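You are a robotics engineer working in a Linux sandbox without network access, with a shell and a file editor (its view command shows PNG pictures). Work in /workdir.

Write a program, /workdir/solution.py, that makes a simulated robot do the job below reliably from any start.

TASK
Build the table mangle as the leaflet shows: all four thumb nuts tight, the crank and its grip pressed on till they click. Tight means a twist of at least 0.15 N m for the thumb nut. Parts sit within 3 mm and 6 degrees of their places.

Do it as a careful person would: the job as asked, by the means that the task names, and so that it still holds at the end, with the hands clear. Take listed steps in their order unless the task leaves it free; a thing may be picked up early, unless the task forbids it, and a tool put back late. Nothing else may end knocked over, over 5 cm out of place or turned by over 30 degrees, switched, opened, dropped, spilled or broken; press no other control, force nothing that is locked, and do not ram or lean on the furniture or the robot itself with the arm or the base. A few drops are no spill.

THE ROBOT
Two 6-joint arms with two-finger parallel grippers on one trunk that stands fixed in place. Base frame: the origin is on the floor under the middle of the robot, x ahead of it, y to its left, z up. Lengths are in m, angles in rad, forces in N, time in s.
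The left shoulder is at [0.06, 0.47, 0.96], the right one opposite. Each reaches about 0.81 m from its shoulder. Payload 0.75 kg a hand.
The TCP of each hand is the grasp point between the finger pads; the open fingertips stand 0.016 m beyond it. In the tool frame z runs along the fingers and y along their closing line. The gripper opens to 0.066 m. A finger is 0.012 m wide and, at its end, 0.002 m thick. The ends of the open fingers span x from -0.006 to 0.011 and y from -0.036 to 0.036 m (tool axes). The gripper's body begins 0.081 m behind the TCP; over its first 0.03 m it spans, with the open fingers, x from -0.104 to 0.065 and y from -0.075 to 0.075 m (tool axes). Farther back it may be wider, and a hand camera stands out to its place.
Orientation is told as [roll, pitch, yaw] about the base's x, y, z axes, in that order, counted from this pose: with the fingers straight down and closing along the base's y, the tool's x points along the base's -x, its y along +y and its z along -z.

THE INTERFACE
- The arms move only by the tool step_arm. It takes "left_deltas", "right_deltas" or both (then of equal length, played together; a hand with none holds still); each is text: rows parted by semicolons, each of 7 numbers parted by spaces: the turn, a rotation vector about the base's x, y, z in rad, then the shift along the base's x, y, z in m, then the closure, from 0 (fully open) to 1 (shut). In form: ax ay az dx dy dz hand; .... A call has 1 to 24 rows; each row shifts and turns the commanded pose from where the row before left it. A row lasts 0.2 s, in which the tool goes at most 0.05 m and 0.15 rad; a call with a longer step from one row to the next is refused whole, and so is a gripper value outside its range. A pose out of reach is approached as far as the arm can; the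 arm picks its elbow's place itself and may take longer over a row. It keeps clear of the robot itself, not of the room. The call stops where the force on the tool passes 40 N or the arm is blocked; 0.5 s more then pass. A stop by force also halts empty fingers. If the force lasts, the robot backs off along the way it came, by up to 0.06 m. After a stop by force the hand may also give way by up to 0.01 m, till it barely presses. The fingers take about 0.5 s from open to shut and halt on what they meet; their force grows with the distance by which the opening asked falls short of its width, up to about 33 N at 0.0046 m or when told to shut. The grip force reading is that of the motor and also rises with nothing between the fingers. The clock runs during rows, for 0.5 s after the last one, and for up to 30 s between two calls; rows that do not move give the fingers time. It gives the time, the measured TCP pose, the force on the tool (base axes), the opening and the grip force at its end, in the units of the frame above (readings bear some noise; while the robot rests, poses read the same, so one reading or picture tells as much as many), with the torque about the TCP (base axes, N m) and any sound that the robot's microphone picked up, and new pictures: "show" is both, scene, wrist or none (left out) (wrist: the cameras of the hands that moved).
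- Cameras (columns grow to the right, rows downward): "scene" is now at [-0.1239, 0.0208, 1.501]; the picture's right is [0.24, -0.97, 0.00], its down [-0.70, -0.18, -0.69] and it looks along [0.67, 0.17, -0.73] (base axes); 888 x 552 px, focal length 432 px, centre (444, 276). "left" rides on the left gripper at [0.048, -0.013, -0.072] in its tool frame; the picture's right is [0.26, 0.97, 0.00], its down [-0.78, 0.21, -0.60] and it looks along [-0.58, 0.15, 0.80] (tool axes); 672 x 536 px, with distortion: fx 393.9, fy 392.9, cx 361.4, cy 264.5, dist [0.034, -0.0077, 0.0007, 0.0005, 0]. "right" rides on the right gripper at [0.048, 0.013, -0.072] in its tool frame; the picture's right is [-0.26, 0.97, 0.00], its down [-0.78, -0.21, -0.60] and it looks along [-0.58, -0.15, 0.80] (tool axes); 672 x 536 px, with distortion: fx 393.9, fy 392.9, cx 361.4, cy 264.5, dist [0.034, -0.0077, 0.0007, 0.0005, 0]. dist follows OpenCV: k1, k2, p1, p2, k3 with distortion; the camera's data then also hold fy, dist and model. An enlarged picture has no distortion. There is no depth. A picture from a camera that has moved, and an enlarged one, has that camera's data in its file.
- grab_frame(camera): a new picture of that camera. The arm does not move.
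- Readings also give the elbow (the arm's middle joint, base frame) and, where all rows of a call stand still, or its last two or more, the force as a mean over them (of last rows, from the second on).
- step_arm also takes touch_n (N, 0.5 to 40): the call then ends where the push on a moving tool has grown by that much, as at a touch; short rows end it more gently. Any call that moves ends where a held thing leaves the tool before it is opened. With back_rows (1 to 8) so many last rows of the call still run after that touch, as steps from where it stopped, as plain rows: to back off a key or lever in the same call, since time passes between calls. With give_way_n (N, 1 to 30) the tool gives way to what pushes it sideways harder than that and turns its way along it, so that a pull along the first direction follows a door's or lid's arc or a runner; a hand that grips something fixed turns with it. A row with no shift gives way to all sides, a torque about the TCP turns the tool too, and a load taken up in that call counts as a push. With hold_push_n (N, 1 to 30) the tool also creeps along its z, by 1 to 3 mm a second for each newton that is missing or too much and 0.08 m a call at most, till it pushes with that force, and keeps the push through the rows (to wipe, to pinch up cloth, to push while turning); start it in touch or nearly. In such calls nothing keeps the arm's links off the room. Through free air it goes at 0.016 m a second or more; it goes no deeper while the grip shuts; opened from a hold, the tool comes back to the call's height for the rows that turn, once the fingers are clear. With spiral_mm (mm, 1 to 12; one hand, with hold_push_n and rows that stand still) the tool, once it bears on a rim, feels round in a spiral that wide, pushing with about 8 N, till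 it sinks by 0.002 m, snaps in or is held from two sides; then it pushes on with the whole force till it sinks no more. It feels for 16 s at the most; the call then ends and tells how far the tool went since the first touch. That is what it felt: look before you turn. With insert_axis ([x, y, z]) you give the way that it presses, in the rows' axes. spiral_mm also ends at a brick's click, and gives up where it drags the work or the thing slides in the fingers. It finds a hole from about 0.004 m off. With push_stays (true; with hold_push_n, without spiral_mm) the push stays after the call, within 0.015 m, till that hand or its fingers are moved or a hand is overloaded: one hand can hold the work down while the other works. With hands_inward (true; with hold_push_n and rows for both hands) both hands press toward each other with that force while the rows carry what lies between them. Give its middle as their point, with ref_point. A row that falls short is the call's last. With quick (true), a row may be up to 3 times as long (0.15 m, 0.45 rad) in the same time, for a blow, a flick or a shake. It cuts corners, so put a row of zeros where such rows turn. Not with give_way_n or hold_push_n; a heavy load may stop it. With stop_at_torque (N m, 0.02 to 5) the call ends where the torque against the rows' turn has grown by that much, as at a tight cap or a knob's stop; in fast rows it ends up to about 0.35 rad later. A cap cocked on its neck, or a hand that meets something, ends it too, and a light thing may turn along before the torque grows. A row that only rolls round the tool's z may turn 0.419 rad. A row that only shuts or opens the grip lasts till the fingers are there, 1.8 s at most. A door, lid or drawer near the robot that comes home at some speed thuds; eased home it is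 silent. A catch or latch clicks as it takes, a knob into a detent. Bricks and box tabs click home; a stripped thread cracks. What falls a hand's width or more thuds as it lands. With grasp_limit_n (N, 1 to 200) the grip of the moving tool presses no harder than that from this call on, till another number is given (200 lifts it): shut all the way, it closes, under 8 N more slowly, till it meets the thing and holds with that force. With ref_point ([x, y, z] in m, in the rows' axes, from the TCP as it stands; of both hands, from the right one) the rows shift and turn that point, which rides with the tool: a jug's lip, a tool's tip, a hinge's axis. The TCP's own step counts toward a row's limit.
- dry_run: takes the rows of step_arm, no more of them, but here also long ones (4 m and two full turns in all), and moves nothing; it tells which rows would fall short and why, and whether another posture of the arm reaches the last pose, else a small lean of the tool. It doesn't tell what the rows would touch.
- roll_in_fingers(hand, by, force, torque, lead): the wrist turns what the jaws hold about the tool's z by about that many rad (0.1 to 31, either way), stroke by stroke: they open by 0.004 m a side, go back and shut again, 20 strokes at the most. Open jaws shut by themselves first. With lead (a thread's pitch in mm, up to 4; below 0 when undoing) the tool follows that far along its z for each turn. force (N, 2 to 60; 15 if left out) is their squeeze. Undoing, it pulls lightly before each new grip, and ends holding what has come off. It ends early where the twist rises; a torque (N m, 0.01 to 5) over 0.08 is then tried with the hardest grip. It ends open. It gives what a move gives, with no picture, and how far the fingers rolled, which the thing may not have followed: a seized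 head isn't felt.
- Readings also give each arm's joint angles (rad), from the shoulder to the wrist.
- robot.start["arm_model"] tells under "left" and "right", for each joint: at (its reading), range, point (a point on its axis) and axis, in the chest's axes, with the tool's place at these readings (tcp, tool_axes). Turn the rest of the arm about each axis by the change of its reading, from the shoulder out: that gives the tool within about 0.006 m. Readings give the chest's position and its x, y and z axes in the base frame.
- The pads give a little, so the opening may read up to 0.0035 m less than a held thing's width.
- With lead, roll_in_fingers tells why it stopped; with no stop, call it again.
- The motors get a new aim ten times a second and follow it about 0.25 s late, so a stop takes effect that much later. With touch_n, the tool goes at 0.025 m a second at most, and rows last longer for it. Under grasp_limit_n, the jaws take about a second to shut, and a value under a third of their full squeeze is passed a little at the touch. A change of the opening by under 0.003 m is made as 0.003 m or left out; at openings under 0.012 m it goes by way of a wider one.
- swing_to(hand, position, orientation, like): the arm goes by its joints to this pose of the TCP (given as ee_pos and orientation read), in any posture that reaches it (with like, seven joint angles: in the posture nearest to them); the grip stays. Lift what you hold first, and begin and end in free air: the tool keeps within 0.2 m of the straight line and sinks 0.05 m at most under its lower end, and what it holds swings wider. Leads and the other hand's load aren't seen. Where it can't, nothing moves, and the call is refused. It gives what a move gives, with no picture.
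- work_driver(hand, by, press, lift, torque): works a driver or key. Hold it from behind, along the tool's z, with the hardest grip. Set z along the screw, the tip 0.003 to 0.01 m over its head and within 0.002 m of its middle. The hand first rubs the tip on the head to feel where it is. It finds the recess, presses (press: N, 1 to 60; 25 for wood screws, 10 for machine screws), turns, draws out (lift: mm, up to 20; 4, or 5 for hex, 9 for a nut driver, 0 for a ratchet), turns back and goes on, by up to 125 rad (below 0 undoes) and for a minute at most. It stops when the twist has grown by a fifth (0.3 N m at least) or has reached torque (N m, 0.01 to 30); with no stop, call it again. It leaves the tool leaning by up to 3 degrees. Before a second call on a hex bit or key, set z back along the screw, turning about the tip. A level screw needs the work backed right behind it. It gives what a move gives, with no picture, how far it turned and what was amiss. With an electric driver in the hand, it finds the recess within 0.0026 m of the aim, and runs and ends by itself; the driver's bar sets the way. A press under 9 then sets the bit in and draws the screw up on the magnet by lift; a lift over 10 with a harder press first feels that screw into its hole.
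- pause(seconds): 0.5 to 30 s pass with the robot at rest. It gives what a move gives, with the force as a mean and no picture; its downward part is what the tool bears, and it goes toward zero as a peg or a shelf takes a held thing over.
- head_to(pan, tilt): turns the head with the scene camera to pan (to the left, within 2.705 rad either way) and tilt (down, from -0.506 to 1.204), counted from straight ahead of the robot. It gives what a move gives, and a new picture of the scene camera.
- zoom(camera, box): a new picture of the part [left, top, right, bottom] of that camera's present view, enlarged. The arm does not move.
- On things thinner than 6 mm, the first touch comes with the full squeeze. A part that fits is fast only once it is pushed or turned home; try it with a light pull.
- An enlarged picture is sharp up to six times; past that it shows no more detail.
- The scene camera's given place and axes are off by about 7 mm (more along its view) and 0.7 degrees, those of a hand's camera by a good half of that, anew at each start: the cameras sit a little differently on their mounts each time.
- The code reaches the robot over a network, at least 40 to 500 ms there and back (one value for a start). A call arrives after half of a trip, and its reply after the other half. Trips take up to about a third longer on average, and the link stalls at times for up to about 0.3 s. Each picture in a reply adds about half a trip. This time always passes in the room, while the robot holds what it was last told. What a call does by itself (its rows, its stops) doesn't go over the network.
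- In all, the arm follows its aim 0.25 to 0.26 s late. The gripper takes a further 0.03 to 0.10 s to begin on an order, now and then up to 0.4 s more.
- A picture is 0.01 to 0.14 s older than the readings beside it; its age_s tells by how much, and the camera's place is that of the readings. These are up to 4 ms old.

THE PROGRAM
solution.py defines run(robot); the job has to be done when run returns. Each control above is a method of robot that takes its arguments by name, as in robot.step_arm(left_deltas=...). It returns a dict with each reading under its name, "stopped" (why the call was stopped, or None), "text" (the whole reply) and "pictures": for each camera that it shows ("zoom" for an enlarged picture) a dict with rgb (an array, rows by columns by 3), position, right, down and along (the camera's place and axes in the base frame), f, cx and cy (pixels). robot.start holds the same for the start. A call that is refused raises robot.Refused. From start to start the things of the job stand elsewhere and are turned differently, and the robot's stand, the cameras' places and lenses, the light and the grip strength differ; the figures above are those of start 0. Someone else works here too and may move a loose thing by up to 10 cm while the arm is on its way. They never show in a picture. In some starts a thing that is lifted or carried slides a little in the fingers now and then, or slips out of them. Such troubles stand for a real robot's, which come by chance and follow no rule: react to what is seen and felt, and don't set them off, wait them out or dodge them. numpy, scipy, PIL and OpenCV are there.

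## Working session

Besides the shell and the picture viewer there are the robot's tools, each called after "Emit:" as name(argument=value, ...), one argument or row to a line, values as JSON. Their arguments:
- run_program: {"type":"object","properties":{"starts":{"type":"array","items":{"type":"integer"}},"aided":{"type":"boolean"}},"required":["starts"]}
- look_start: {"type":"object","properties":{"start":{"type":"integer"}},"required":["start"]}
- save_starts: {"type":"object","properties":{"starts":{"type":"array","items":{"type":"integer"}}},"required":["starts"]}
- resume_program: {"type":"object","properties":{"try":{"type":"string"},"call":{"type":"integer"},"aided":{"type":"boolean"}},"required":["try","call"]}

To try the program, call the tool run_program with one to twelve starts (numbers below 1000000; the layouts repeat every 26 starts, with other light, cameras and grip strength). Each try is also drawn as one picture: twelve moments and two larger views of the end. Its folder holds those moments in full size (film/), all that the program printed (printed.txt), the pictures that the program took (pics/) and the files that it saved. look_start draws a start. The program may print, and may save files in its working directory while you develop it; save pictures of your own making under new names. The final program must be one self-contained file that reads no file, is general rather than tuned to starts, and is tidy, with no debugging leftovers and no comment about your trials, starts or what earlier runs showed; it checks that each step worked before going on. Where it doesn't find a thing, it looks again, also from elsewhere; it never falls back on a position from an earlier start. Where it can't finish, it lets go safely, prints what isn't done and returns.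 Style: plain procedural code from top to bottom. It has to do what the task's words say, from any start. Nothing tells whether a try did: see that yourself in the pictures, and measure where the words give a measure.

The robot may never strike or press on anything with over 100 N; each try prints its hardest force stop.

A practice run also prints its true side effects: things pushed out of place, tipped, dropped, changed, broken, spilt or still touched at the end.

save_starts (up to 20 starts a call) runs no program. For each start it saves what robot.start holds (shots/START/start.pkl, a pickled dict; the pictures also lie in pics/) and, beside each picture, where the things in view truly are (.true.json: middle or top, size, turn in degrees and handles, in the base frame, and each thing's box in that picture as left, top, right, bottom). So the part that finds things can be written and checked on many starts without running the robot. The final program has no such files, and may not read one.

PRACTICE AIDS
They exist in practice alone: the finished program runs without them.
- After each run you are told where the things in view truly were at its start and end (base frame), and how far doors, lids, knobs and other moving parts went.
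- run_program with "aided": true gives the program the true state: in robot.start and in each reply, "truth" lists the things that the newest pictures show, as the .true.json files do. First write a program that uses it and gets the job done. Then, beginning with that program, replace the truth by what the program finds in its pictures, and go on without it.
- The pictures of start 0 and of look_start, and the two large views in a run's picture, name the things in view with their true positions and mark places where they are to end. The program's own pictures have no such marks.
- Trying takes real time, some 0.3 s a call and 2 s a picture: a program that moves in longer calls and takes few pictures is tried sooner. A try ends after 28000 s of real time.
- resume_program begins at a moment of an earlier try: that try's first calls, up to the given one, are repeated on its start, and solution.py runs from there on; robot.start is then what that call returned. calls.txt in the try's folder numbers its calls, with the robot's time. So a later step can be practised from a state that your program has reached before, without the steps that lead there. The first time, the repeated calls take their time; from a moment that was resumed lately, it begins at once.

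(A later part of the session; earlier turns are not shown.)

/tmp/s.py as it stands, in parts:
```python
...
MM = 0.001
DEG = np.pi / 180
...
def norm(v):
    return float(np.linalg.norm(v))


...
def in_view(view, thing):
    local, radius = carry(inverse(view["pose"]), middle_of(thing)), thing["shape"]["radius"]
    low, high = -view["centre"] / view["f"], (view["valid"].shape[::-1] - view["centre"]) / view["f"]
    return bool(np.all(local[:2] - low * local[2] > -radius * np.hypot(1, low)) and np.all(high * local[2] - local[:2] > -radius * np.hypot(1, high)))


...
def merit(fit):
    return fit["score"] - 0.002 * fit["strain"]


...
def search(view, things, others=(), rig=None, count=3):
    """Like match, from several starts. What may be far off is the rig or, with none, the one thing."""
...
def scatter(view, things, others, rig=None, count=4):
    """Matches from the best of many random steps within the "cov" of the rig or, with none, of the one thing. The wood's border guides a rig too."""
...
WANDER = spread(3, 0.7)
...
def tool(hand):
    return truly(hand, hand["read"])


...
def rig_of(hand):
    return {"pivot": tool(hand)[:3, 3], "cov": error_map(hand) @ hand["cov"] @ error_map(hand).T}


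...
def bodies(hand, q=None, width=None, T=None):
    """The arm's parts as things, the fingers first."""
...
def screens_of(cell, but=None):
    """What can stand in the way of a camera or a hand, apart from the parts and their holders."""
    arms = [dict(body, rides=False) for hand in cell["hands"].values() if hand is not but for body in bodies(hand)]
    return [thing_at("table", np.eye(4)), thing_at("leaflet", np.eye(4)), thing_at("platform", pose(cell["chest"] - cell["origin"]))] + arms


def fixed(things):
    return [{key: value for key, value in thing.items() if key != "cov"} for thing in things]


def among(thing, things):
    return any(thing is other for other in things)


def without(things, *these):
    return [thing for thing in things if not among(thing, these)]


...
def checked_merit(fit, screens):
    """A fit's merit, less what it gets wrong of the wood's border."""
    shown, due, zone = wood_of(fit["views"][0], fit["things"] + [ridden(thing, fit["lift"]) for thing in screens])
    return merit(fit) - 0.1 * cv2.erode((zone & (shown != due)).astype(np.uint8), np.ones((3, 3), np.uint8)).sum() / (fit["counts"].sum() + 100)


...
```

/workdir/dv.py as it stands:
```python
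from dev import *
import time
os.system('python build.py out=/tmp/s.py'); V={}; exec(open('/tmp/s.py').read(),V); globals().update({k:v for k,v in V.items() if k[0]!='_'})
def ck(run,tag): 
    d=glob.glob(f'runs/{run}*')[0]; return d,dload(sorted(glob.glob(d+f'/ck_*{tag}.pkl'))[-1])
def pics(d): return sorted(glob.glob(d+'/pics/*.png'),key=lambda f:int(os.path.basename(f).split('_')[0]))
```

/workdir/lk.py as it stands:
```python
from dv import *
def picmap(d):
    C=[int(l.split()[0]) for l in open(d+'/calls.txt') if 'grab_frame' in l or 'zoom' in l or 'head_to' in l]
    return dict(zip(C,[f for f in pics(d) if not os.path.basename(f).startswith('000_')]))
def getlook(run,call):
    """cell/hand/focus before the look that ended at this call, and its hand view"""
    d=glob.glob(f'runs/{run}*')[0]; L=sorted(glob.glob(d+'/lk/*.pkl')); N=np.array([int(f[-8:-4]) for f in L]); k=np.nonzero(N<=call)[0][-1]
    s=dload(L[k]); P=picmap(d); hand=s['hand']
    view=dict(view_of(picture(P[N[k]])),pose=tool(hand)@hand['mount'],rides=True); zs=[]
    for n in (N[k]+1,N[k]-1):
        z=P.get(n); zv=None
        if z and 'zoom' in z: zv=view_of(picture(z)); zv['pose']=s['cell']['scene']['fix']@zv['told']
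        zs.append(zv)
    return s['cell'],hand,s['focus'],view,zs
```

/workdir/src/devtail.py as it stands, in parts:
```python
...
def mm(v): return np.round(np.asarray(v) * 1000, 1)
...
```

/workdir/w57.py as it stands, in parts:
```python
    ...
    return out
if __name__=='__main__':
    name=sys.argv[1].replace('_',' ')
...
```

View /workdir/pics/m.png

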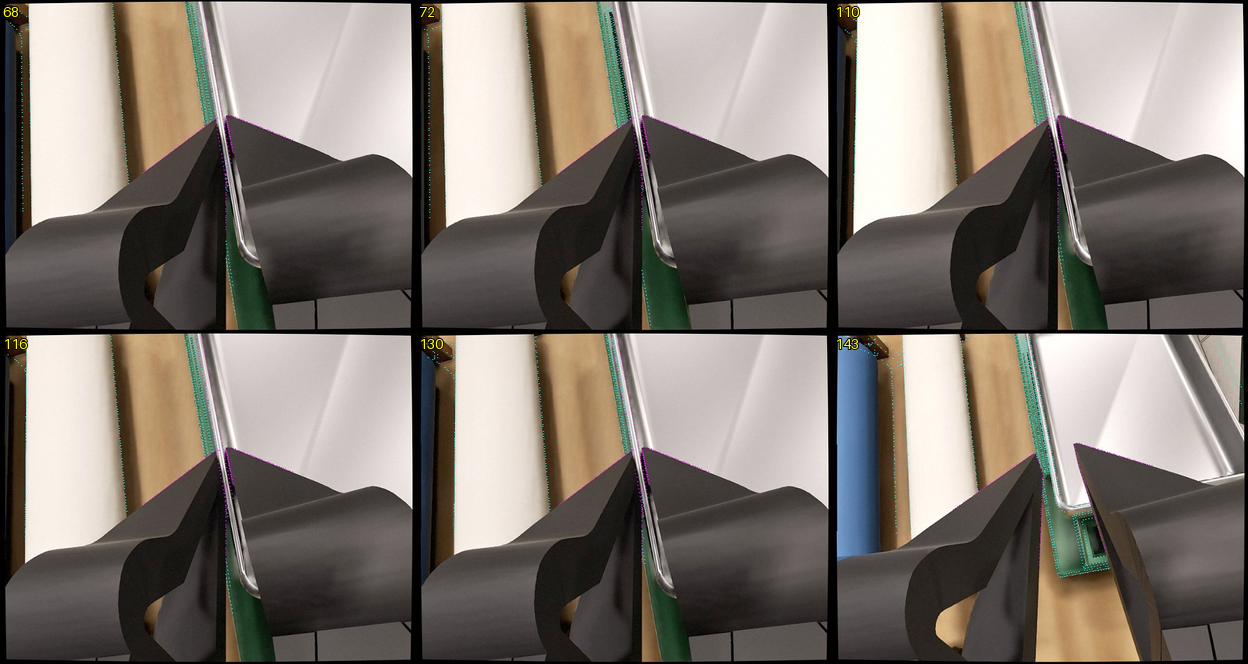

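```bash
cd /workdir && cat > w64.py <<'E'
from lk import *
import re
def rivals_of(run,call):
    cell,hand,focus,view,zs=getlook(run,call); held=hand['held']
    screens = screens_of(cell, hand) + [dict(body, margin=0.6 * MM) for body in bodies(hand, T=tool(hand))[:2]]
    things = [thing for thing in cell["things"] if thing is held or among(thing, focus) or in_view(view, thing)]
    marks=fixed(without(things,held)); sc=screens+fixed([held] if held else []); rig=rig_of(hand)
    fit=search(view,marks,sc,rig); rivals = scatter(view, marks, sc, dict(rig, cov=rig["cov"] + 4 * WANDER), 6)
    least = max(map(merit, [fit] + rivals)) - 0.07
    value, r = max(((checked_merit(r, sc), r) for r in [fit] + rivals if merit(r) > least), key=lambda pair: pair[0])
    c=checked_merit(fit,sc)
    return fit,r,c,value,rig
if __name__=='__main__':
  for run in sys.argv[1:]:
    run,*rng=run.split(':'); d=glob.glob(f'runs/{run}*')[0]
    for f in sorted(glob.glob(d+'/lk/*.pkl')):
        call=int(f[-8:-4])
        if rng and not int(rng[0])<=call<=int(rng[1]): continue
        try: fit,r,c,v,rig=rivals_of(run,call)
        except Exception as e: print(run,call,repr(e)); continue
        dd=r['steps'][0]-fit['steps'][0]
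        if v>c+.035 and norm(dd*[1,1,1,.1,.1,.1])>1.5*MM: print(run[-3:],call,'sd %.1f'%(np.sqrt(rig['cov'].diagonal()[:3].sum())*1000),'fit %.2f chk %.2f n%d | rival %.2f chk %.2f n%d gain %.3f'%(fit['score'],c,fit['counts'].sum(),r['score'],v,r['counts'].sum(),v-c),'step',mm(fit['steps'][0,:3]),'->',mm(r['steps'][0,:3]),r['steps'][0,3:]/DEG,flush=True)
E
(timeout 560 python w64.py 032_start231 031_start170:0:260 032_start208 > /tmp/a.txt 2>&1 & sleep 3; timeout 550 python w64.py 032_start211 032_start222 > /tmp/b.txt 2>&1; wait); cat /tmp/a.txt /tmp/b.txt | cut -c1-170
```

```text
231 29 sd 7.1 fit 0.58 chk 0.57 n459 | rival 0.61 chk 0.60 n464 gain 0.037 step [-3.  -4.8 -3.6] -> [-2.6 -4.8 -4.5] [-2.8  1.5 -0.3]
231 50 sd 2.5 fit 0.60 chk 0.60 n196 | rival 0.69 chk 0.69 n192 gain 0.092 step [0.1 0.  0.5] -> [ 0.3 -0.4  0.3] [-1.1  0.5 -0.7]
231 109 sd 2.6 fit 0.66 chk 0.66 n413 | rival 0.74 chk 0.73 n402 gain 0.075 step [1.  0.3 0.9] -> [ 0.9 -0.1 -3.1] [ 0.4  2.9 -0.2]
231 115 sd 1.7 fit 0.60 chk 0.60 n373 | rival 0.70 chk 0.69 n366 gain 0.094 step [ 0.5 -0.1  0.5] -> [ 0.9  2.2 -3.8] [-0.1  3.3  0.2]
231 129 sd 1.8 fit 0.63 chk 0.63 n353 | rival 0.74 chk 0.72 n352 gain 0.091 step [ 0.5 -0.3  0.9] -> [ 0.5 -0.7 -4.4] [ 0.   3.8 -0.1]
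231 136 sd 1.8 fit 0.60 chk 0.60 n436 | rival 0.64 chk 0.63 n439 gain 0.036 step [ 1.5 -0.   0.7] -> [ 1.6 -2.5  0.9] [ 0.2 -0.  -0.4]
231 142 sd 3.0 fit 0.51 chk 0.43 n815 | rival 0.55 chk 0.54 n848 gain 0.107 step [ 2.8 -1.2 -1.3] -> [ 3.8 -4.4  1.8] [ 1.3 -1.6 -0.5]
231 161 sd 5.7 fit 0.41 chk -0.03 n695 | rival 0.52 chk 0.49 n671 gain 0.519 step [ 7.4 -1.6 -1.4] -> [ 4.1  5.9 -0.2] [-2.1 -3.   1.2]
231 163 sd 1.8 fit 0.50 chk 0.45 n591 | rival 0.57 chk 0.52 n589 gain 0.067 step [-0.  -0.2  0.6] -> [-1.7 -2.9  1.9] [ 1.4 -0.5  0.6]
231 181 sd 1.5 fit 0.54 chk 0.45 n460 | rival 0.55 chk 0.50 n436 gain 0.044 step [ 0.3 -0.3  0.2] -> [-2.3  0.4 -0.7] [-0.5 -0.9 -0.1]
231 190 sd 5.8 fit 0.50 chk 0.22 n826 | rival 0.73 chk 0.72 n832 gain 0.500 step [-4.5 -1.8 -1.1] -> [-3.5 -1.9 -0.1] [ 0.6  3.  -0.7]
231 251 sd 5.5 fit 0.41 chk 0.41 n233 | rival 0.56 chk 0.55 n260 gain 0.144 step [-0.8  1.9 -0.2] -> [-4.   1.7 -0.3] [ 0.3 -1.7  2.3]
231 253 sd 2.3 fit 0.56 chk 0.55 n234 | rival 0.69 chk 0.69 n233 gain 0.142 step [-0.8  0.1 -0.6] -> [-0.5 -0.  -1.1] [ 0.4 -0.8  0.6]
231 380 sd 2.0 fit 0.53 chk 0.25 n569 | rival 0.49 chk 0.36 n569 gain 0.111 step [ 1.6 -0.1 -0.9] -> [ 0.8 -0.1 -2.4] [-0.1 -0.2  0.2]
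231 383 sd 3.6 fit 0.41 chk 0.21 n343 | rival 0.57 chk 0.54 n357 gain 0.332 step [ 2.2 -0.4  1.9] -> [-0.2 -2.4  2.7] [-0.1 -1.1  2. ]
231 437 sd 5.5 fit 0.32 chk -0.09 n681 | rival 0.51 chk 0.49 n658 gain 0.584 step [ 2.4 -3.9  0.2] -> [ 2.7 -3.4  4.3] [-0.2 -2.1  2.8]
231 449 sd 1.5 fit 0.51 chk 0.47 n772 | rival 0.56 chk 0.55 n774 gain 0.076 step [-0.6  2.7  0. ] -> [-0.6  2.6 -0.1] [-1.2 -0.3  0.1]
231 454 sd 2.4 fit 0.51 chk 0.47 n1013 | rival 0.62 chk 0.61 n999 gain 0.139 step [ 0.  -4.1  0.5] -> [-0.2 -4.9  1.1] [ 1.4 -0.6  0.3]
231 458 sd 5.4 fit 0.57 chk 0.54 n890 | rival 0.70 chk 0.69 n892 gain 0.154 step [-4.1 -1.1 -0.3] -> [-3.1  0.3 -0.8] [-1.3  2.2 -1.8]
231 501 sd 6.0 fit 0.49 chk 0.47 n223 | rival 0.60 chk 0.59 n234 gain 0.119 step [3.9 3.9 3.1] -> [-2.9  5.1  7.6] [1.1 0.1 1.7]
231 639 sd 5.3 fit 0.59 chk 0.57 n434 | rival 0.67 chk 0.67 n416 gain 0.097 step [-1.6 -1.2 -2.2] -> [-4.4 -0.1 -4.1] [ 0.7 -0.5  1.3]
231 696 sd 2.4 fit 0.53 chk 0.52 n518 | rival 0.57 chk 0.56 n512 gain 0.042 step [ 0.8  0.5 -1.5] -> [ 1.8 -0.4 -2.4] [ 0.1 -0.9  0.5]
231 704 sd 4.6 fit 0.28 chk 0.21 n226 | rival 0.70 chk 0.69 n255 gain 0.481 step [-0.8  0.6 -5.8] -> [-5.2 -2.6 -8.8] [1.  0.4 0.8]
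231 720 sd 4.1 fit 0.57 chk 0.47 n298 | rival 0.69 chk 0.68 n301 gain 0.218 step [1.7 1.3 1.5] -> [1.  1.  1.4] [ 0.5 -0.9  1.5]
231 809 sd 4.6 fit 0.40 chk 0.34 n546 | rival 0.56 chk 0.56 n562 gain 0.220 step [-3.7 -0.8 -1.7] -> [-4.9 -0.4  1. ] [0.2 0.4 1.7]
231 959 sd 5.1 fit 0.57 chk 0.18 n455 | rival 0.51 chk 0.28 n453 gain 0.099 step [-3.3  3.7  1.2] -> [-2.4  4.5  2. ] [1.  2.4 0.6]
231 961 sd 2.3 fit 0.56 chk -0.57 n279 | rival 0.53 chk 0.52 n282 gain 1.084 step [-0.8  0.8 -0.7] -> [-3.3  0.9  0.5] [-0.5  0.4 -0.1]
231 999 sd 5.4 fit 0.33 chk 0.03 n687 | rival 0.45 chk 0.43 n670 gain 0.402 step [-0.4 -5.8  9.9] -> [ 5.3 -3.6  5.1] [-1.3 -3.8  0.5]
231 1012 sd 5.4 fit 0.31 chk -0.13 n899 | rival 0.52 chk 0.50 n884 gain 0.630 step [-5.7  1.9  1.4] -> [-10.7  -0.5  -5.3] [ 0.3  1.5 -1.8]
231 1092 sd 1.6 fit 0.59 chk 0.59 n271 | rival 0.63 chk 0.63 n269 gain 0.039 step [ 0.2 -0.4  0. ] -> [ 0.4 -0.8  1.3] [ 1.8  0.2 -0.2]
231 1096 sd 2.2 fit 0.66 chk 0.65 n97 | rival 0.73 chk 0.73 n96 gain 0.084 step [ 0.7  0.4 -0.8] -> [-0.4  2.6 -1.9] [-1.6 -0.4 -0. ]
231 1099 sd 5.2 fit 0.51 chk 0.44 n1040 | rival 0.62 chk 0.59 n1010 gain 0.150 step [-3.8  7.3  0.6] -> [-5.8  7.9  3.6] [0.3 2.  1.3]
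231 1137 sd 2.1 fit 0.53 chk 0.33 n339 | rival 0.48 chk 0.40 n333 gain 0.066 step [-0.1  0.5  0.1] -> [-0.9  1.6 -0.2] [-1.  -0.3  0.7]
170 10 sd 20.2 fit 0.57 chk 0.50 n1258 | rival 0.62 chk 0.59 n1245 gain 0.091 step [20.9  3.7 -3.7] -> [21.4  6.5 -3. ] [-1.9 -0.9  1.6]
170 26 sd 5.1 fit 0.44 chk 0.35 n749 | rival 0.53 chk 0.46 n742 gain 0.108 step [4.6 7.3 3. ] -> [7.2 6.1 1.5] [1.3 0.9 0.5]
170 30 sd 2.1 fit 0.45 chk -0.36 n214 | rival 0.40 chk 0.33 n219 gain 0.688 step [-1.1  0.3  0.3] -> [0.1 1.4 1.8] [ 0.9 -0.9  0.5]
170 37 sd 2.0 fit 0.45 chk 0.45 n170 | rival 0.50 chk 0.50 n183 gain 0.054 step [0.3 0.8 1. ] -> [ 0.7 -1.   2.7] [ 0.4 -0.4  0.5]
170 57 sd 1.5 fit 0.55 chk 0.35 n192 | rival 0.58 chk 0.42 n195 gain 0.075 step [ 0.2 -0.1 -0.3] -> [-0.7 -1.7 -1.5] [-0.4  0.1  0.6]
170 69 sd 1.1 fit 0.48 chk 0.31 n210 | rival 0.65 chk 0.48 n236 gain 0.163 step [ 0.2 -0.   0.1] -> [ 1.3 -3.5 -2.4] [ 0.4  2.4 -0.2]
170 74 sd 0.9 fit 0.58 chk 0.42 n178 | rival 0.64 chk 0.46 n208 gain 0.036 step [-0.2 -0.  -0.2] -> [ 1.  -1.2 -2. ] [ 0.4  2.  -0.2]
170 78 sd 1.2 fit 0.46 chk 0.35 n210 | rival 0.66 chk 0.53 n233 gain 0.180 step [ 0.1 -0.1  0.4] -> [ 0.9 -3.  -1.2] [ 0.3  1.9 -0.1]
170 110 sd 5.5 fit 0.39 chk 0.09 n674 | rival 0.58 chk 0.57 n690 gain 0.477 step [-1.1  7.1  0.3] -> [-0.3  6.2 -3.6] [ 2.2  1.6 -0.9]
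170 112 sd 2.3 fit 0.53 chk 0.45 n667 | rival 0.55 chk 0.52 n647 gain 0.075 step [ 0.5  3.9 -1.8] -> [ 2.9  2.6 -4.3] [0.8 0.2 0.7]
170 114 sd 1.3 fit 0.45 chk 0.24 n617 | rival 0.56 chk 0.53 n610 gain 0.292 step [ 0.4  0.5 -0.8] -> [-0.   2.8 -5.1] [ 0.8 -0.6  0.5]
170 120 sd 1.4 fit 0.48 chk 0.28 n668 | rival 0.56 chk 0.55 n581 gain 0.275 step [ 0.2  0.2 -0.2] -> [ 2.7  1.8 -9.3] [ 1.2 -0.8  0.6]
170 126 sd 1.6 fit 0.48 chk 0.28 n667 | rival 0.55 chk 0.55 n591 gain 0.270 step [-0.1  0.3 -0.2] -> [ 2.4  2.1 -8.7] [ 1.  -0.8  0.7]
170 133 sd 1.5 fit 0.48 chk 0.27 n658 | rival 0.56 chk 0.56 n583 gain 0.288 step [ 0.3  0.1 -0.9] -> [  3.    1.7 -10.1] [ 1.2 -0.7  0.7]
170 139 sd 1.0 fit 0.47 chk 0.26 n657 | rival 0.54 chk 0.52 n630 gain 0.260 step [ 0.4  0.1 -0.2] -> [ 0.1  2.8 -4.6] [ 0.7 -0.7  0.6]
170 145 sd 1.6 fit 0.46 chk 0.25 n642 | rival 0.54 chk 0.52 n620 gain 0.270 step [ 0.2  0.5 -0.4] -> [ 0.2  2.8 -4.9] [ 0.9 -0.7  0.5]
170 151 sd 1.6 fit 0.47 chk 0.27 n638 | rival 0.55 chk 0.53 n626 gain 0.254 step [ 0.3  0.1 -0.7] -> [-0.4  2.4 -4.7] [ 0.8 -0.8  0.5]
170 154 sd 1.9 fit 0.44 chk 0.22 n575 | rival 0.55 chk 0.53 n572 gain 0.304 step [ 0.6  0.6 -0.8] -> [ 0.   3.  -5.7] [ 0.8 -0.7  0.6]
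170 158 sd 1.5 fit 0.43 chk 0.19 n558 | rival 0.53 chk 0.52 n545 gain 0.332 step [ 0.6  0.5 -0.7] -> [ 0.4  2.8 -5.7] [ 0.9 -0.9  0.7]
170 160 sd 1.0 fit 0.41 chk 0.18 n575 | rival 0.53 chk 0.52 n562 gain 0.339 step [ 0.4  0.1 -0.4] -> [ 0.4  2.5 -5.5] [ 0.9 -0.9  0.6]
170 166 sd 1.3 fit 0.43 chk 0.22 n630 | rival 0.53 chk 0.52 n593 gain 0.298 step [ 0.6  0.3 -1. ] -> [  2.2   1.2 -10.8] [ 1.5 -1.   0.8]
170 172 sd 2.0 fit 0.43 chk 0.28 n659 | rival 0.53 chk 0.52 n641 gain 0.237 step [ 1.7  0.4 -0.4] -> [ 0.9  1.5 -6. ] [ 1.  -0.8  0.7]
170 178 sd 1.4 fit 0.46 chk 0.28 n553 | rival 0.53 chk 0.51 n572 gain 0.232 step [ 0.2 -0.3  0.2] -> [-0.3  1.8 -6.2] [ 0.7 -0.9  0.6]
170 181 sd 2.0 fit 0.44 chk 0.27 n551 | rival 0.53 chk 0.53 n532 gain 0.257 step [-1.2  1.2 -0.5] -> [ 0.2  1.7 -7.2] [ 0.8 -1.   0.5]
170 185 sd 1.7 fit 0.45 chk 0.25 n586 | rival 0.51 chk 0.49 n626 gain 0.244 step [1.  0.1 0. ] -> [ 1.5  2.5 -5.4] [ 0.6 -0.5  0.6]
170 187 sd 1.1 fit 0.45 chk 0.24 n604 | rival 0.52 chk 0.49 n604 gain 0.253 step [ 0.4  0.1 -0.5] -> [ 2.7  2.5 -7. ] [ 0.7 -0.1  0.6]
170 189 sd 2.6 fit 0.51 chk 0.41 n703 | rival 0.53 chk 0.52 n665 gain 0.111 step [ 0.1  3.5 -1.1] -> [ 1.6  1.4 -8.4] [ 0.8 -1.2  0. ]
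170 191 sd 1.4 fit 0.48 chk 0.28 n631 | rival 0.53 chk 0.50 n623 gain 0.225 step [-0.2  0.1 -0.1] -> [ 0.8  1.8 -5.8] [ 0.4 -0.3  0.6]
170 197 sd 1.3 fit 0.48 chk 0.23 n633 | rival 0.53 chk 0.52 n606 gain 0.298 step [ 0.2 -0.4 -0.5] -> [ 2.7  1.8 -8.1] [ 0.7 -0.7  0.3]
170 203 sd 2.2 fit 0.47 chk 0.31 n652 | rival 0.51 chk 0.50 n625 gain 0.191 step [-0.3  1.7 -0.4] -> [ 0.2  2.5 -6.5] [ 0.1 -1.  -0.1]
170 209 sd 2.9 fit 0.52 chk 0.47 n728 | rival 0.52 chk 0.51 n712 gain 0.044 step [ 1.3  2.8 -2.6] -> [ 0.1  3.1 -5.3] [ 0.2 -0.8 -0.1]
170 229 sd 4.0 fit 0.47 chk 0.37 n603 | rival 0.55 chk 0.54 n599 gain 0.178 step [1.4 1.8 1.4] -> [-3.5  3.3  2.3] [-0.7 -2.1 -0.9]
170 231 sd 1.2 fit 0.33 chk 0.08 n627 | rival 0.56 chk 0.55 n634 gain 0.478 step [-0.3 -0.2  0.1] -> [-7.9  3.6 -3.1] [-0.  -1.4 -0.8]
170 234 sd 0.9 fit 0.53 chk 0.51 n668 | rival 0.55 chk 0.55 n668 gain 0.046 step [-0.8  0.3 -0.4] -> [-2.   1.3 -2.1] [-0.5 -0.4  0. ]
170 249 sd 3.7 fit 0.48 chk 0.42 n569 | rival 0.57 chk 0.55 n575 gain 0.133 step [ 0.7  1.  -1.1] -> [-4.3  1.  -2.1] [-0.  -2.  -0.4]
170 256 sd 3.6 fit 0.45 chk 0.42 n618 | rival 0.59 chk 0.57 n599 gain 0.146 step [-1.8  2.4 -0.5] -> [-7.3  1.7 -1.5] [ 0.8 -1.8 -0.8]
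170 258 sd 1.9 fit 0.55 chk 0.53 n618 | rival 0.58 chk 0.57 n589 gain 0.044 step [-1.1 -1.3 -0.1] -> [-2.5 -1.3  0.2] [ 0.1 -1.3 -0. ]
170 260 sd 1.1 fit 0.51 chk 0.49 n633 | rival 0.58 chk 0.57 n596 gain 0.079 step [-0.8  0.4 -0.6] -> [-3.6  0.7 -1.2] [-0.1 -1.1  0. ]
208 46 sd 4.2 fit 0.63 chk 0.63 n153 | rival 0.69 chk 0.69 n145 gain 0.058 step [ 0.1 -1.5 -2.3] -> [-0.2 -2.8 -0.6] [-1.  -0.1 -0.1]
208 79 sd 5.0 fit 0.51 chk 0.38 n391 | rival 0.59 chk 0.49 n390 gain 0.111 step [ 0.1 -3.3 -0.2] -> [-0.3 -1.8 -0.9] [ 0.6 -0.   0.4]
208 102 sd 1.1 fit 0.51 chk 0.48 n222 | rival 0.55 chk 0.54 n224 gain 0.060 step [-0.1  0.1  0.3] -> [ 0.3  0.3 -1.2] [ 0.4  1.2 -0.2]
208 109 sd 1.6 fit 0.51 chk 0.47 n231 | rival 0.55 chk 0.53 n232 gain 0.064 step [0.2 0.2 0. ] -> [ 0.9  1.6 -2. ] [ 0.5  1.5 -0.2]
208 116 sd 1.2 fit 0.53 chk 0.49 n233 | rival 0.55 chk 0.54 n228 gain 0.047 step [-0.1  0.1  0.3] -> [ 0.2 -2.1 -1.2] [ 0.8  0.9 -0.3]
208 147 sd 5.5 fit 0.55 chk 0.52 n295 | rival 0.65 chk 0.65 n301 gain 0.124 step [ 1.3 -3.9  3.3] -> [-1.5 -4.4  7. ] [-0.7 -1.3 -0.3]
208 193 sd 4.4 fit 0.60 chk 0.60 n519 | rival 0.72 chk 0.71 n521 gain 0.116 step [ 1.2 -2.  -0.2] -> [ 0.7 -0.6  1.7] [-0.8 -0.9  0.2]
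208 216 sd 5.5 fit 0.39 chk 0.35 n1689 | rival 0.47 chk 0.46 n1761 gain 0.114 step [-2.3  2.9 -5.6] -> [-5.9  2.9 -4.8] [ 1.4  1.6 -0.7]
208 372 sd 2.1 fit 0.57 chk 0.33 n609 | rival 0.56 chk 0.47 n594 gain 0.137 step [ 0.6  0.1 -0.1] -> [-0.7 -1.3 -2. ] [-0.2 -0.2  0.5]
208 413 sd 5.7 fit 0.66 chk 0.42 n480 | rival 0.65 chk 0.64 n479 gain 0.213 step [-5.1  1.7 -6.3] -> [-4.2  1.8 -5.9] [ 0.4  1.8 -0.1]
208 449 sd 2.4 fit 0.71 chk 0.51 n219 | rival 0.69 chk 0.69 n227 gain 0.179 step [ 0.1  0.8 -0.1] -> [ 0.6  1.  -0.3] [-0.2  1.4  0.3]
208 452 sd 1.9 fit 0.70 chk 0.27 n229 | rival 0.69 chk 0.69 n228 gain 0.415 step [ 0.3  0.7 -0.5] -> [ 0.3  0.7 -0.4] [-0.1  1.8  0.5]
208 478 sd 5.3 fit 0.29 chk 0.18 n607 | rival 0.67 chk 0.65 n634 gain 0.470 step [-4.9 -6.1 -2. ] -> [-12.9  -7.3  -2.1] [-0.7  0.9 -1.2]
208 570 sd 5.5 fit 0.58 chk 0.58 n398 | rival 0.69 chk 0.69 n398 gain 0.111 step [-2.2  1.5 -1.8] -> [-2.1  3.2 -1.5] [-0.9 -0.6  0.1]
208 638 sd 5.3 fit 0.50 chk -0.25 n675 | rival 0.52 chk 0.11 n675 gain 0.353 step [-3.4 -4.5 -3.6] -> [-3.  -4.  -2.7] [-0.6  1.3 -1.2]
208 702 sd 5.5 fit 0.49 chk 0.47 n314 | rival 0.64 chk 0.63 n300 gain 0.159 step [-4.3  1.8 -4.8] -> [-6.3  3.8 -6.7] [-0.4 -1.  -0.2]
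208 714 sd 4.8 fit 0.32 chk 0.31 n124 | rival 0.60 chk 0.59 n121 gain 0.286 step [ 3.  -4.7  2.9] -> [ 0.1 -4.3  5.5] [-0.8 -0.5  0.2]
208 739 sd 4.8 fit 0.49 chk 0.47 n333 | rival 0.63 chk 0.62 n334 gain 0.148 step [-0.   2.4 -5.6] -> [-1.   1.7 -5.9] [ 0.3 -0.   1.7]
208 1066 sd 6.7 fit 0.54 chk 0.36 n280 | rival 0.55 chk 0.54 n284 gain 0.177 step [-2.5 -2.9 -2.1] -> [-4.4 -2.  -2.6] [-0.8 -0.4 -0.7]
208 1334 sd 2.1 fit 0.58 chk 0.56 n94 | rival 0.67 chk 0.65 n91 gain 0.087 step [-0.  -0.6  0.4] -> [-1.1 -2.2  0.3] [ 0.1 -0.3 -0.8]
208 1355 sd 4.7 fit 0.52 chk 0.50 n417 | rival 0.56 chk 0.55 n434 gain 0.051 step [ 6.9 -4.1 -0.4] -> [ 5.7 -5.1 -0.3] [ 0.2 -1.  -1.1]
208 1431 sd 5.0 fit 0.54 chk -0.62 n328 | rival 0.56 chk -0.57 n336 gain 0.048 step [ 4.5 -5.7 -3.1] -> [ 3.6 -7.2 -2.6] [-0.4 -0.2 -0.8]
208 1467 sd 3.2 fit 0.63 chk 0.63 n80 | rival 0.67 chk 0.67 n78 gain 0.038 step [ 0.5  0.4 -0.4] -> [ 2.2  4.1 -0.4] [-0.   0.5 -0.3]
211 52 sd 1.4 fit 0.51 chk 0.50 n213 | rival 0.57 chk 0.55 n221 gain 0.053 step [ 0.1 -0.   0.2] -> [-0.6  1.1  1.3] [ 0.  -1.   0.1]
211 57 sd 1.3 fit 0.52 chk 0.51 n216 | rival 0.57 chk 0.55 n219 gain 0.046 step [-0.1 -0.   0.3] -> [-0.5  2.5  1.4] [-0.2 -0.7  0.3]
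211 107 sd 5.0 fit 0.58 chk 0.55 n665 | rival 0.63 chk 0.62 n633 gain 0.075 step [-3.  -4.7 -0.1] -> [-2.3 -4.9  1.8] [-2.1  1.3 -0.4]
211 202 sd 5.3 fit 0.53 chk 0.47 n787 | rival 0.66 chk 0.65 n796 gain 0.176 step [-0.5 -7.8 -2.7] -> [-1.7 -7.9  2. ] [-1.8  1.1 -0.3]
211 215 sd 2.5 fit 0.40 chk 0.34 n717 | rival 0.50 chk 0.44 n802 gain 0.104 step [-0.  -0.3  0.5] -> [ 0.7 -2.8  0.2] [ 2.6 -0.6  0.1]
211 323 sd 5.6 fit 0.59 chk 0.48 n1217 | rival 0.61 chk 0.54 n1207 gain 0.063 step [-2.2 -4.4  1.8] -> [-2.  -5.1  0.3] [-1.4  1.1  0.3]
211 653 sd 2.2 fit 0.53 chk -0.07 n187 | rival 0.49 chk 0.49 n255 gain 0.567 step [ 0.3 -3.1 -0.5] -> [-0.9 -0.1  0.4] [-0.2  0.1 -0.1]
211 662 sd 1.0 fit 0.54 chk 0.54 n348 | rival 0.61 chk 0.61 n357 gain 0.071 step [0.  0.2 0.3] -> [-0.9  1.   3. ] [0.2 0.1 0.1]
211 665 sd 1.0 fit 0.55 chk 0.55 n331 | rival 0.60 chk 0.60 n342 gain 0.052 step [-0.3  0.1  0.2] -> [-1.3  1.   3.1] [0.2 0.  0.1]
211 680 sd 5.4 fit 0.37 chk 0.20 n376 | rival 0.69 chk 0.68 n384 gain 0.482 step [-4.5 -5.9  0.3] -> [-4.4 -6.1  3.7] [-1.2  2.  -0.1]
211 705 sd 1.1 fit 0.54 chk 0.54 n346 | rival 0.61 chk 0.61 n355 gain 0.077 step [-0.2  0.2  0.3] -> [-1.1  1.   2.8] [0.2 0.1 0.1]
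211 708 sd 1.2 fit 0.53 chk 0.50 n320 | rival 0.64 chk 0.64 n322 gain 0.141 step [0.9 0.3 1.6] -> [0.6 0.1 3. ] [0.3 0.4 0.1]
211 712 sd 1.5 fit 0.54 chk 0.54 n321 | rival 0.62 chk 0.62 n332 gain 0.084 step [-0.1 -0.2  0.4] -> [-1.   0.6  2.7] [0.3 0.2 0.1]
211 714 sd 0.9 fit 0.56 chk 0.56 n319 | rival 0.63 chk 0.63 n326 gain 0.074 step [-0.2  0.1  0.3] -> [-1.1  1.   2.9] [0.2 0.  0. ]
211 717 sd 1.0 fit 0.55 chk 0.55 n341 | rival 0.62 chk 0.62 n347 gain 0.061 step [ 0.1 -0.1  0.1] -> [-0.8  0.8  2.8] [0.1 0.  0.1]
211 720 sd 1.0 fit 0.56 chk 0.56 n331 | rival 0.62 chk 0.62 n336 gain 0.058 step [-0.3  0.1  0.1] -> [-1.3  1.   2.9] [0.2 0.1 0.1]
211 750 sd 4.8 fit 0.64 chk 0.62 n139 | rival 0.67 chk 0.67 n138 gain 0.047 step [ 1.6 -5.9  3.9] -> [ 1.7 -5.1  3.9] [-1.1  0.8  1.2]
211 753 sd 2.3 fit 0.61 chk 0.55 n156 | rival 0.63 chk 0.61 n155 gain 0.065 step [ 0.6 -0.  -0. ] -> [0.6 0.8 0.1] [-1.3  0.   0.8]
211 759 sd 2.1 fit 0.60 chk 0.58 n162 | rival 0.63 chk 0.62 n163 gain 0.042 step [-0.1 -0.3  0.2] -> [-0.2 -0.2  0.1] [-0.9 -0.1  0.7]
211 763 sd 2.1 fit 0.50 chk 0.49 n49 | rival 0.68 chk 0.68 n49 gain 0.192 step [-0.5 -0.7  0.7] -> [ 0.6 -1.   0.5] [-0.6  1.1  0.5]
211 775 sd 1.3 fit 0.55 chk 0.51 n300 | rival 0.63 chk 0.56 n298 gain 0.049 step [ 0.   0.2 -0. ] -> [-1.3  0.1  1.7] [ 0.  -0.4  0.3]
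211 784 sd 1.0 fit 0.53 chk 0.50 n284 | rival 0.62 chk 0.57 n289 gain 0.069 step [-0.3 -0.3 -0.2] -> [-1.8 -0.4  1.6] [ 0.1 -0.3  0.1]
211 788 sd 0.9 fit 0.50 chk 0.49 n324 | rival 0.60 chk 0.57 n346 gain 0.083 step [-0.5 -0.  -0.3] -> [-2.6 -0.1  2.3] [ 0.4 -0.4  0. ]
211 791 sd 1.2 fit 0.54 chk 0.53 n337 | rival 0.63 chk 0.62 n344 gain 0.089 step [-0.4 -0.3  0.2] -> [-2.  -0.3  1.9] [ 0.1 -0.3  0.1]
211 811 sd 1.7 fit 0.50 chk 0.44 n573 | rival 0.51 chk 0.48 n577 gain 0.041 step [-0.2 -0.3  0.5] -> [-0.3 -0.6  1.1] [0.8 0.1 0.3]
211 819 sd 2.2 fit 0.56 chk 0.50 n618 | rival 0.57 chk 0.54 n613 gain 0.042 step [ 0.  -0.5  1.9] -> [-0.2 -1.1  2.4] [0.6 0.  0.3]
211 854 sd 1.5 fit 0.58 chk 0.57 n249 | rival 0.64 chk 0.64 n253 gain 0.068 step [-0.2 -0.1  0.7] -> [-0.2 -0.5  1. ] [1.4 0.2 0.8]
211 857 sd 0.9 fit 0.53 chk 0.53 n252 | rival 0.64 chk 0.64 n253 gain 0.108 step [-0.1 -0.1 -0.1] -> [-1.3 -0.6  1.3] [1.4 0.4 1.2]
211 860 sd 1.0 fit 0.51 chk 0.51 n245 | rival 0.63 chk 0.63 n248 gain 0.121 step [-0.1 -0.3  0.1] -> [-1.5 -0.7  1.8] [1.4 0.2 0.9]
211 864 sd 1.7 fit 0.47 chk 0.47 n250 | rival 0.61 chk 0.61 n248 gain 0.143 step [-0.8 -0.1 -0.1] -> [-2.1 -0.6  1.3] [1.3 0.4 1.1]
211 866 sd 1.2 fit 0.50 chk 0.50 n269 | rival 0.59 chk 0.59 n275 gain 0.098 step [ 0.2 -0.   0.3] -> [-1.6 -0.1  2.1] [-0.2 -0.2  0. ]
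211 875 sd 1.4 fit 0.54 chk 0.53 n247 | rival 0.64 chk 0.64 n253 gain 0.108 step [-0.3  0.1 -0.1] -> [-2.5  0.2  1.7] [-0.  -1.   0.4]
211 881 sd 1.5 fit 0.53 chk 0.53 n275 | rival 0.62 chk 0.61 n273 gain 0.087 step [-0.6 -0.2  0.8] -> [-1.8 -0.   1.5] [ 0.3 -1.1  0. ]
211 883 sd 1.1 fit 0.54 chk 0.54 n283 | rival 0.62 chk 0.62 n276 gain 0.080 step [-0.3 -0.5  0.5] -> [-1.9 -0.4  1.5] [ 0.3 -1.1  0.4]
211 885 sd 1.3 fit 0.51 chk 0.50 n273 | rival 0.60 chk 0.60 n296 gain 0.102 step [-0.7 -0.   0. ] -> [-2.  -0.2  1.4] [ 0.3 -0.7  0.3]
211 891 sd 1.4 fit 0.50 chk 0.49 n260 | rival 0.63 chk 0.62 n262 gain 0.134 step [-0.7  0.1  0.4] -> [-2.1  0.1  1.5] [ 0.2 -0.8  0.3]
211 897 sd 1.4 fit 0.51 chk 0.50 n262 | rival 0.64 chk 0.63 n264 gain 0.131 step [-0.6 -0.1  0.9] -> [-1.8 -0.1  1.9] [ 0.3 -0.9  0.2]
211 900 sd 1.1 fit 0.49 chk 0.48 n254 | rival 0.60 chk 0.59 n253 gain 0.110 step [-0.5  1.2  0.2] -> [-1.9  1.6  1.4] [ 0.3 -0.9  0.1]
211 927 sd 1.7 fit 0.47 chk 0.47 n605 | rival 0.53 chk 0.53 n604 gain 0.063 step [ 0.  -0.2 -0.4] -> [ 0.1  0.2 -0.8] [-0.9 -0.1 -0. ]
211 934 sd 1.3 fit 0.48 chk 0.46 n611 | rival 0.51 chk 0.51 n615 gain 0.051 step [-1.4 -0.9  0.9] -> [-1.5 -0.5  1.1] [-0.9 -0.3 -0.3]
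211 994 sd 5.6 fit 0.32 chk 0.26 n1125 | rival 0.34 chk 0.30 n1171 gain 0.036 step [-6.1  4.3 -7.2] -> [-8.   0.5 -8.7] [ 2.3  2.1 -0.4]
211 996 sd 1.4 fit 0.32 chk 0.30 n1148 | rival 0.37 chk 0.36 n1178 gain 0.061 step [0.4 0.5 0.5] -> [-1.6 -3.8  1.4] [1.4 2.4 0.3]
211 1027 sd 1.3 fit 0.40 chk 0.39 n1090 | rival 0.47 chk 0.46 n1111 gain 0.077 step [-0.9 -0.6 -0.7] -> [ 0.5 -1.  -1.3] [ 0.2  2.  -0.3]
211 1031 sd 0.8 fit 0.46 chk 0.45 n1082 | rival 0.49 chk 0.49 n1098 gain 0.048 step [-0.3 -0.1 -0.9] -> [ 0.9 -0.2 -2.2] [0.3 0.4 0. ]
211 1041 sd 5.0 fit 0.41 chk 0.23 n994 | rival 0.47 chk 0.44 n1019 gain 0.212 step [-5.   7.3 -7.3] -> [-4.2  6.  -4.9] [2.  3.2 0.5]
211 1045 sd 5.1 fit 0.42 chk 0.30 n678 | rival 0.48 chk 0.45 n681 gain 0.149 step [-1.2 -6.1  0.5] -> [-1.3 -3.8  2.8] [-2.  -0.5 -0.6]
211 1107 sd 5.3 fit 0.09 chk 0.09 n57 | rival 0.20 chk 0.20 n57 gain 0.105 step [-0.9 -0.6 -0.4] -> [ 7.6  7.4 -0. ] [ 1.  -1.1  0.8]
211 1110 sd 4.5 fit 0.22 chk 0.21 n61 | rival 0.29 chk 0.29 n61 gain 0.076 step [-0.4  4.5 -1.3] -> [-2.6  8.  -3.1] [1.2 0.5 0.5]
211 1114 sd 4.9 fit 0.10 chk 0.10 n81 | rival 0.18 chk 0.17 n84 gain 0.073 step [-0.1  0.1 -0.1] -> [ -4.2  -3.1 -12.3] [-0.4  1.   0. ]
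222 62 sd 1.2 fit 0.61 chk 0.43 n197 | rival 0.69 chk 0.52 n229 gain 0.088 step [0.3 0.  0.1] -> [1.8 1.3 1.7] [-0.1  0.7  0.1]
222 66 sd 1.3 fit 0.52 chk 0.35 n204 | rival 0.68 chk 0.50 n235 gain 0.158 step [ 0.1 -0.1 -0.1] -> [ 1.4 -0.9 -0.6] [ 0.1  1.5 -0. ]
222 71 sd 1.3 fit 0.55 chk 0.40 n205 | rival 0.69 chk 0.53 n235 gain 0.132 step [-0.1  0.1  0.3] -> [0.9 0.3 0.7] [ 0.2  0.7 -0.1]
222 97 sd 5.4 fit 0.49 chk 0.19 n598 | rival 0.69 chk 0.68 n599 gain 0.492 step [-0.4  3.9  1. ] -> [ 1.2  6.7 -3.7] [ 2.   1.8 -0.6]
222 218 sd 2.7 fit 0.40 chk 0.21 n672 | rival 0.58 chk 0.56 n775 gain 0.349 step [ 0.5  3.2 -0. ] -> [ 1.   0.1 -0.1] [2.  0.2 0.6]
222 227 sd 4.9 fit 0.51 chk 0.43 n956 | rival 0.74 chk 0.71 n970 gain 0.286 step [ 1.1 -2.2 -1.1] -> [ 1.1 -3.2  3.1] [2.5 0.7 0.2]
222 337 sd 5.6 fit 0.69 chk 0.67 n175 | rival 0.78 chk 0.77 n173 gain 0.103 step [ 4.  -7.6  2.1] -> [ 3.4 -6.2  1.9] [-2.5 -2.2  0.9]
222 404 sd 4.7 fit 0.73 chk 0.71 n411 | rival 0.78 chk 0.78 n413 gain 0.069 step [2.6 3.3 2.7] -> [3.4 3.  3.3] [ 1.7  1.4 -0.7]
222 419 sd 5.3 fit 0.57 chk 0.53 n999 | rival 0.69 chk 0.68 n991 gain 0.151 step [-0.8  5.5 -4.9] -> [-0.2  5.5 -7.2] [ 0.4 -0.5  0.7]
222 482 sd 5.1 fit 0.63 chk 0.61 n593 | rival 0.74 chk 0.73 n599 gain 0.126 step [-2.7  4.6 -2.8] -> [-2.1  5.1 -3.9] [-0.7  0.1  0.4]
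222 541 sd 5.2 fit 0.64 chk 0.63 n448 | rival 0.70 chk 0.70 n439 gain 0.072 step [ 0.8 -0.5  2.8] -> [ 0.7 -1.9  3.8] [ 0.4  0.4 -1.5]
222 672 sd 5.2 fit 0.14 chk -0.34 n499 | rival 0.53 chk 0.51 n476 gain 0.845 step [-1.9 -2.9  2.6] -> [12.4 12.1 -3.7] [2.2 0.4 1.6]
222 710 sd 4.4 fit 0.45 chk 0.35 n806 | rival 0.67 chk 0.62 n793 gain 0.276 step [ 2.1 -2.   3.2] -> [ 2.  -4.5  6.1] [-0.4 -0.3 -0.9]
222 773 sd 7.2 fit 0.62 chk 0.47 n286 | rival 0.67 chk 0.53 n285 gain 0.056 step [-5.   4.4 -1.3] -> [-4.1  3.5 -1.3] [2.  1.2 2.2]
222 946 sd 5.5 fit 0.26 chk -0.30 n183 | rival 0.52 chk 0.52 n185 gain 0.823 step [-1.1  0.8 -1.8] -> [-4.3 -0.1 -1.4] [ 1.  -0.4  1.5]
222 974 sd 4.7 fit 0.57 chk 0.51 n386 | rival 0.59 chk 0.55 n382 gain 0.040 step [ 4.3  5.9 -1.5] -> [ 3.7  4.1 -1.5] [ 1.8 -0.6  1.6]
222 976 sd 2.2 fit 0.55 chk 0.42 n286 | rival 0.60 chk 0.50 n289 gain 0.076 step [2.  0.8 0.7] -> [1.6 0.6 1. ] [ 0.7 -0.7  0.3]
222 997 sd 5.1 fit 0.50 chk 0.48 n356 | rival 0.62 chk 0.61 n334 gain 0.131 step [ 4.3 -2.5  6.6] -> [ 4.9 -0.8  6.8] [-1.7  0.3 -1.5]
```

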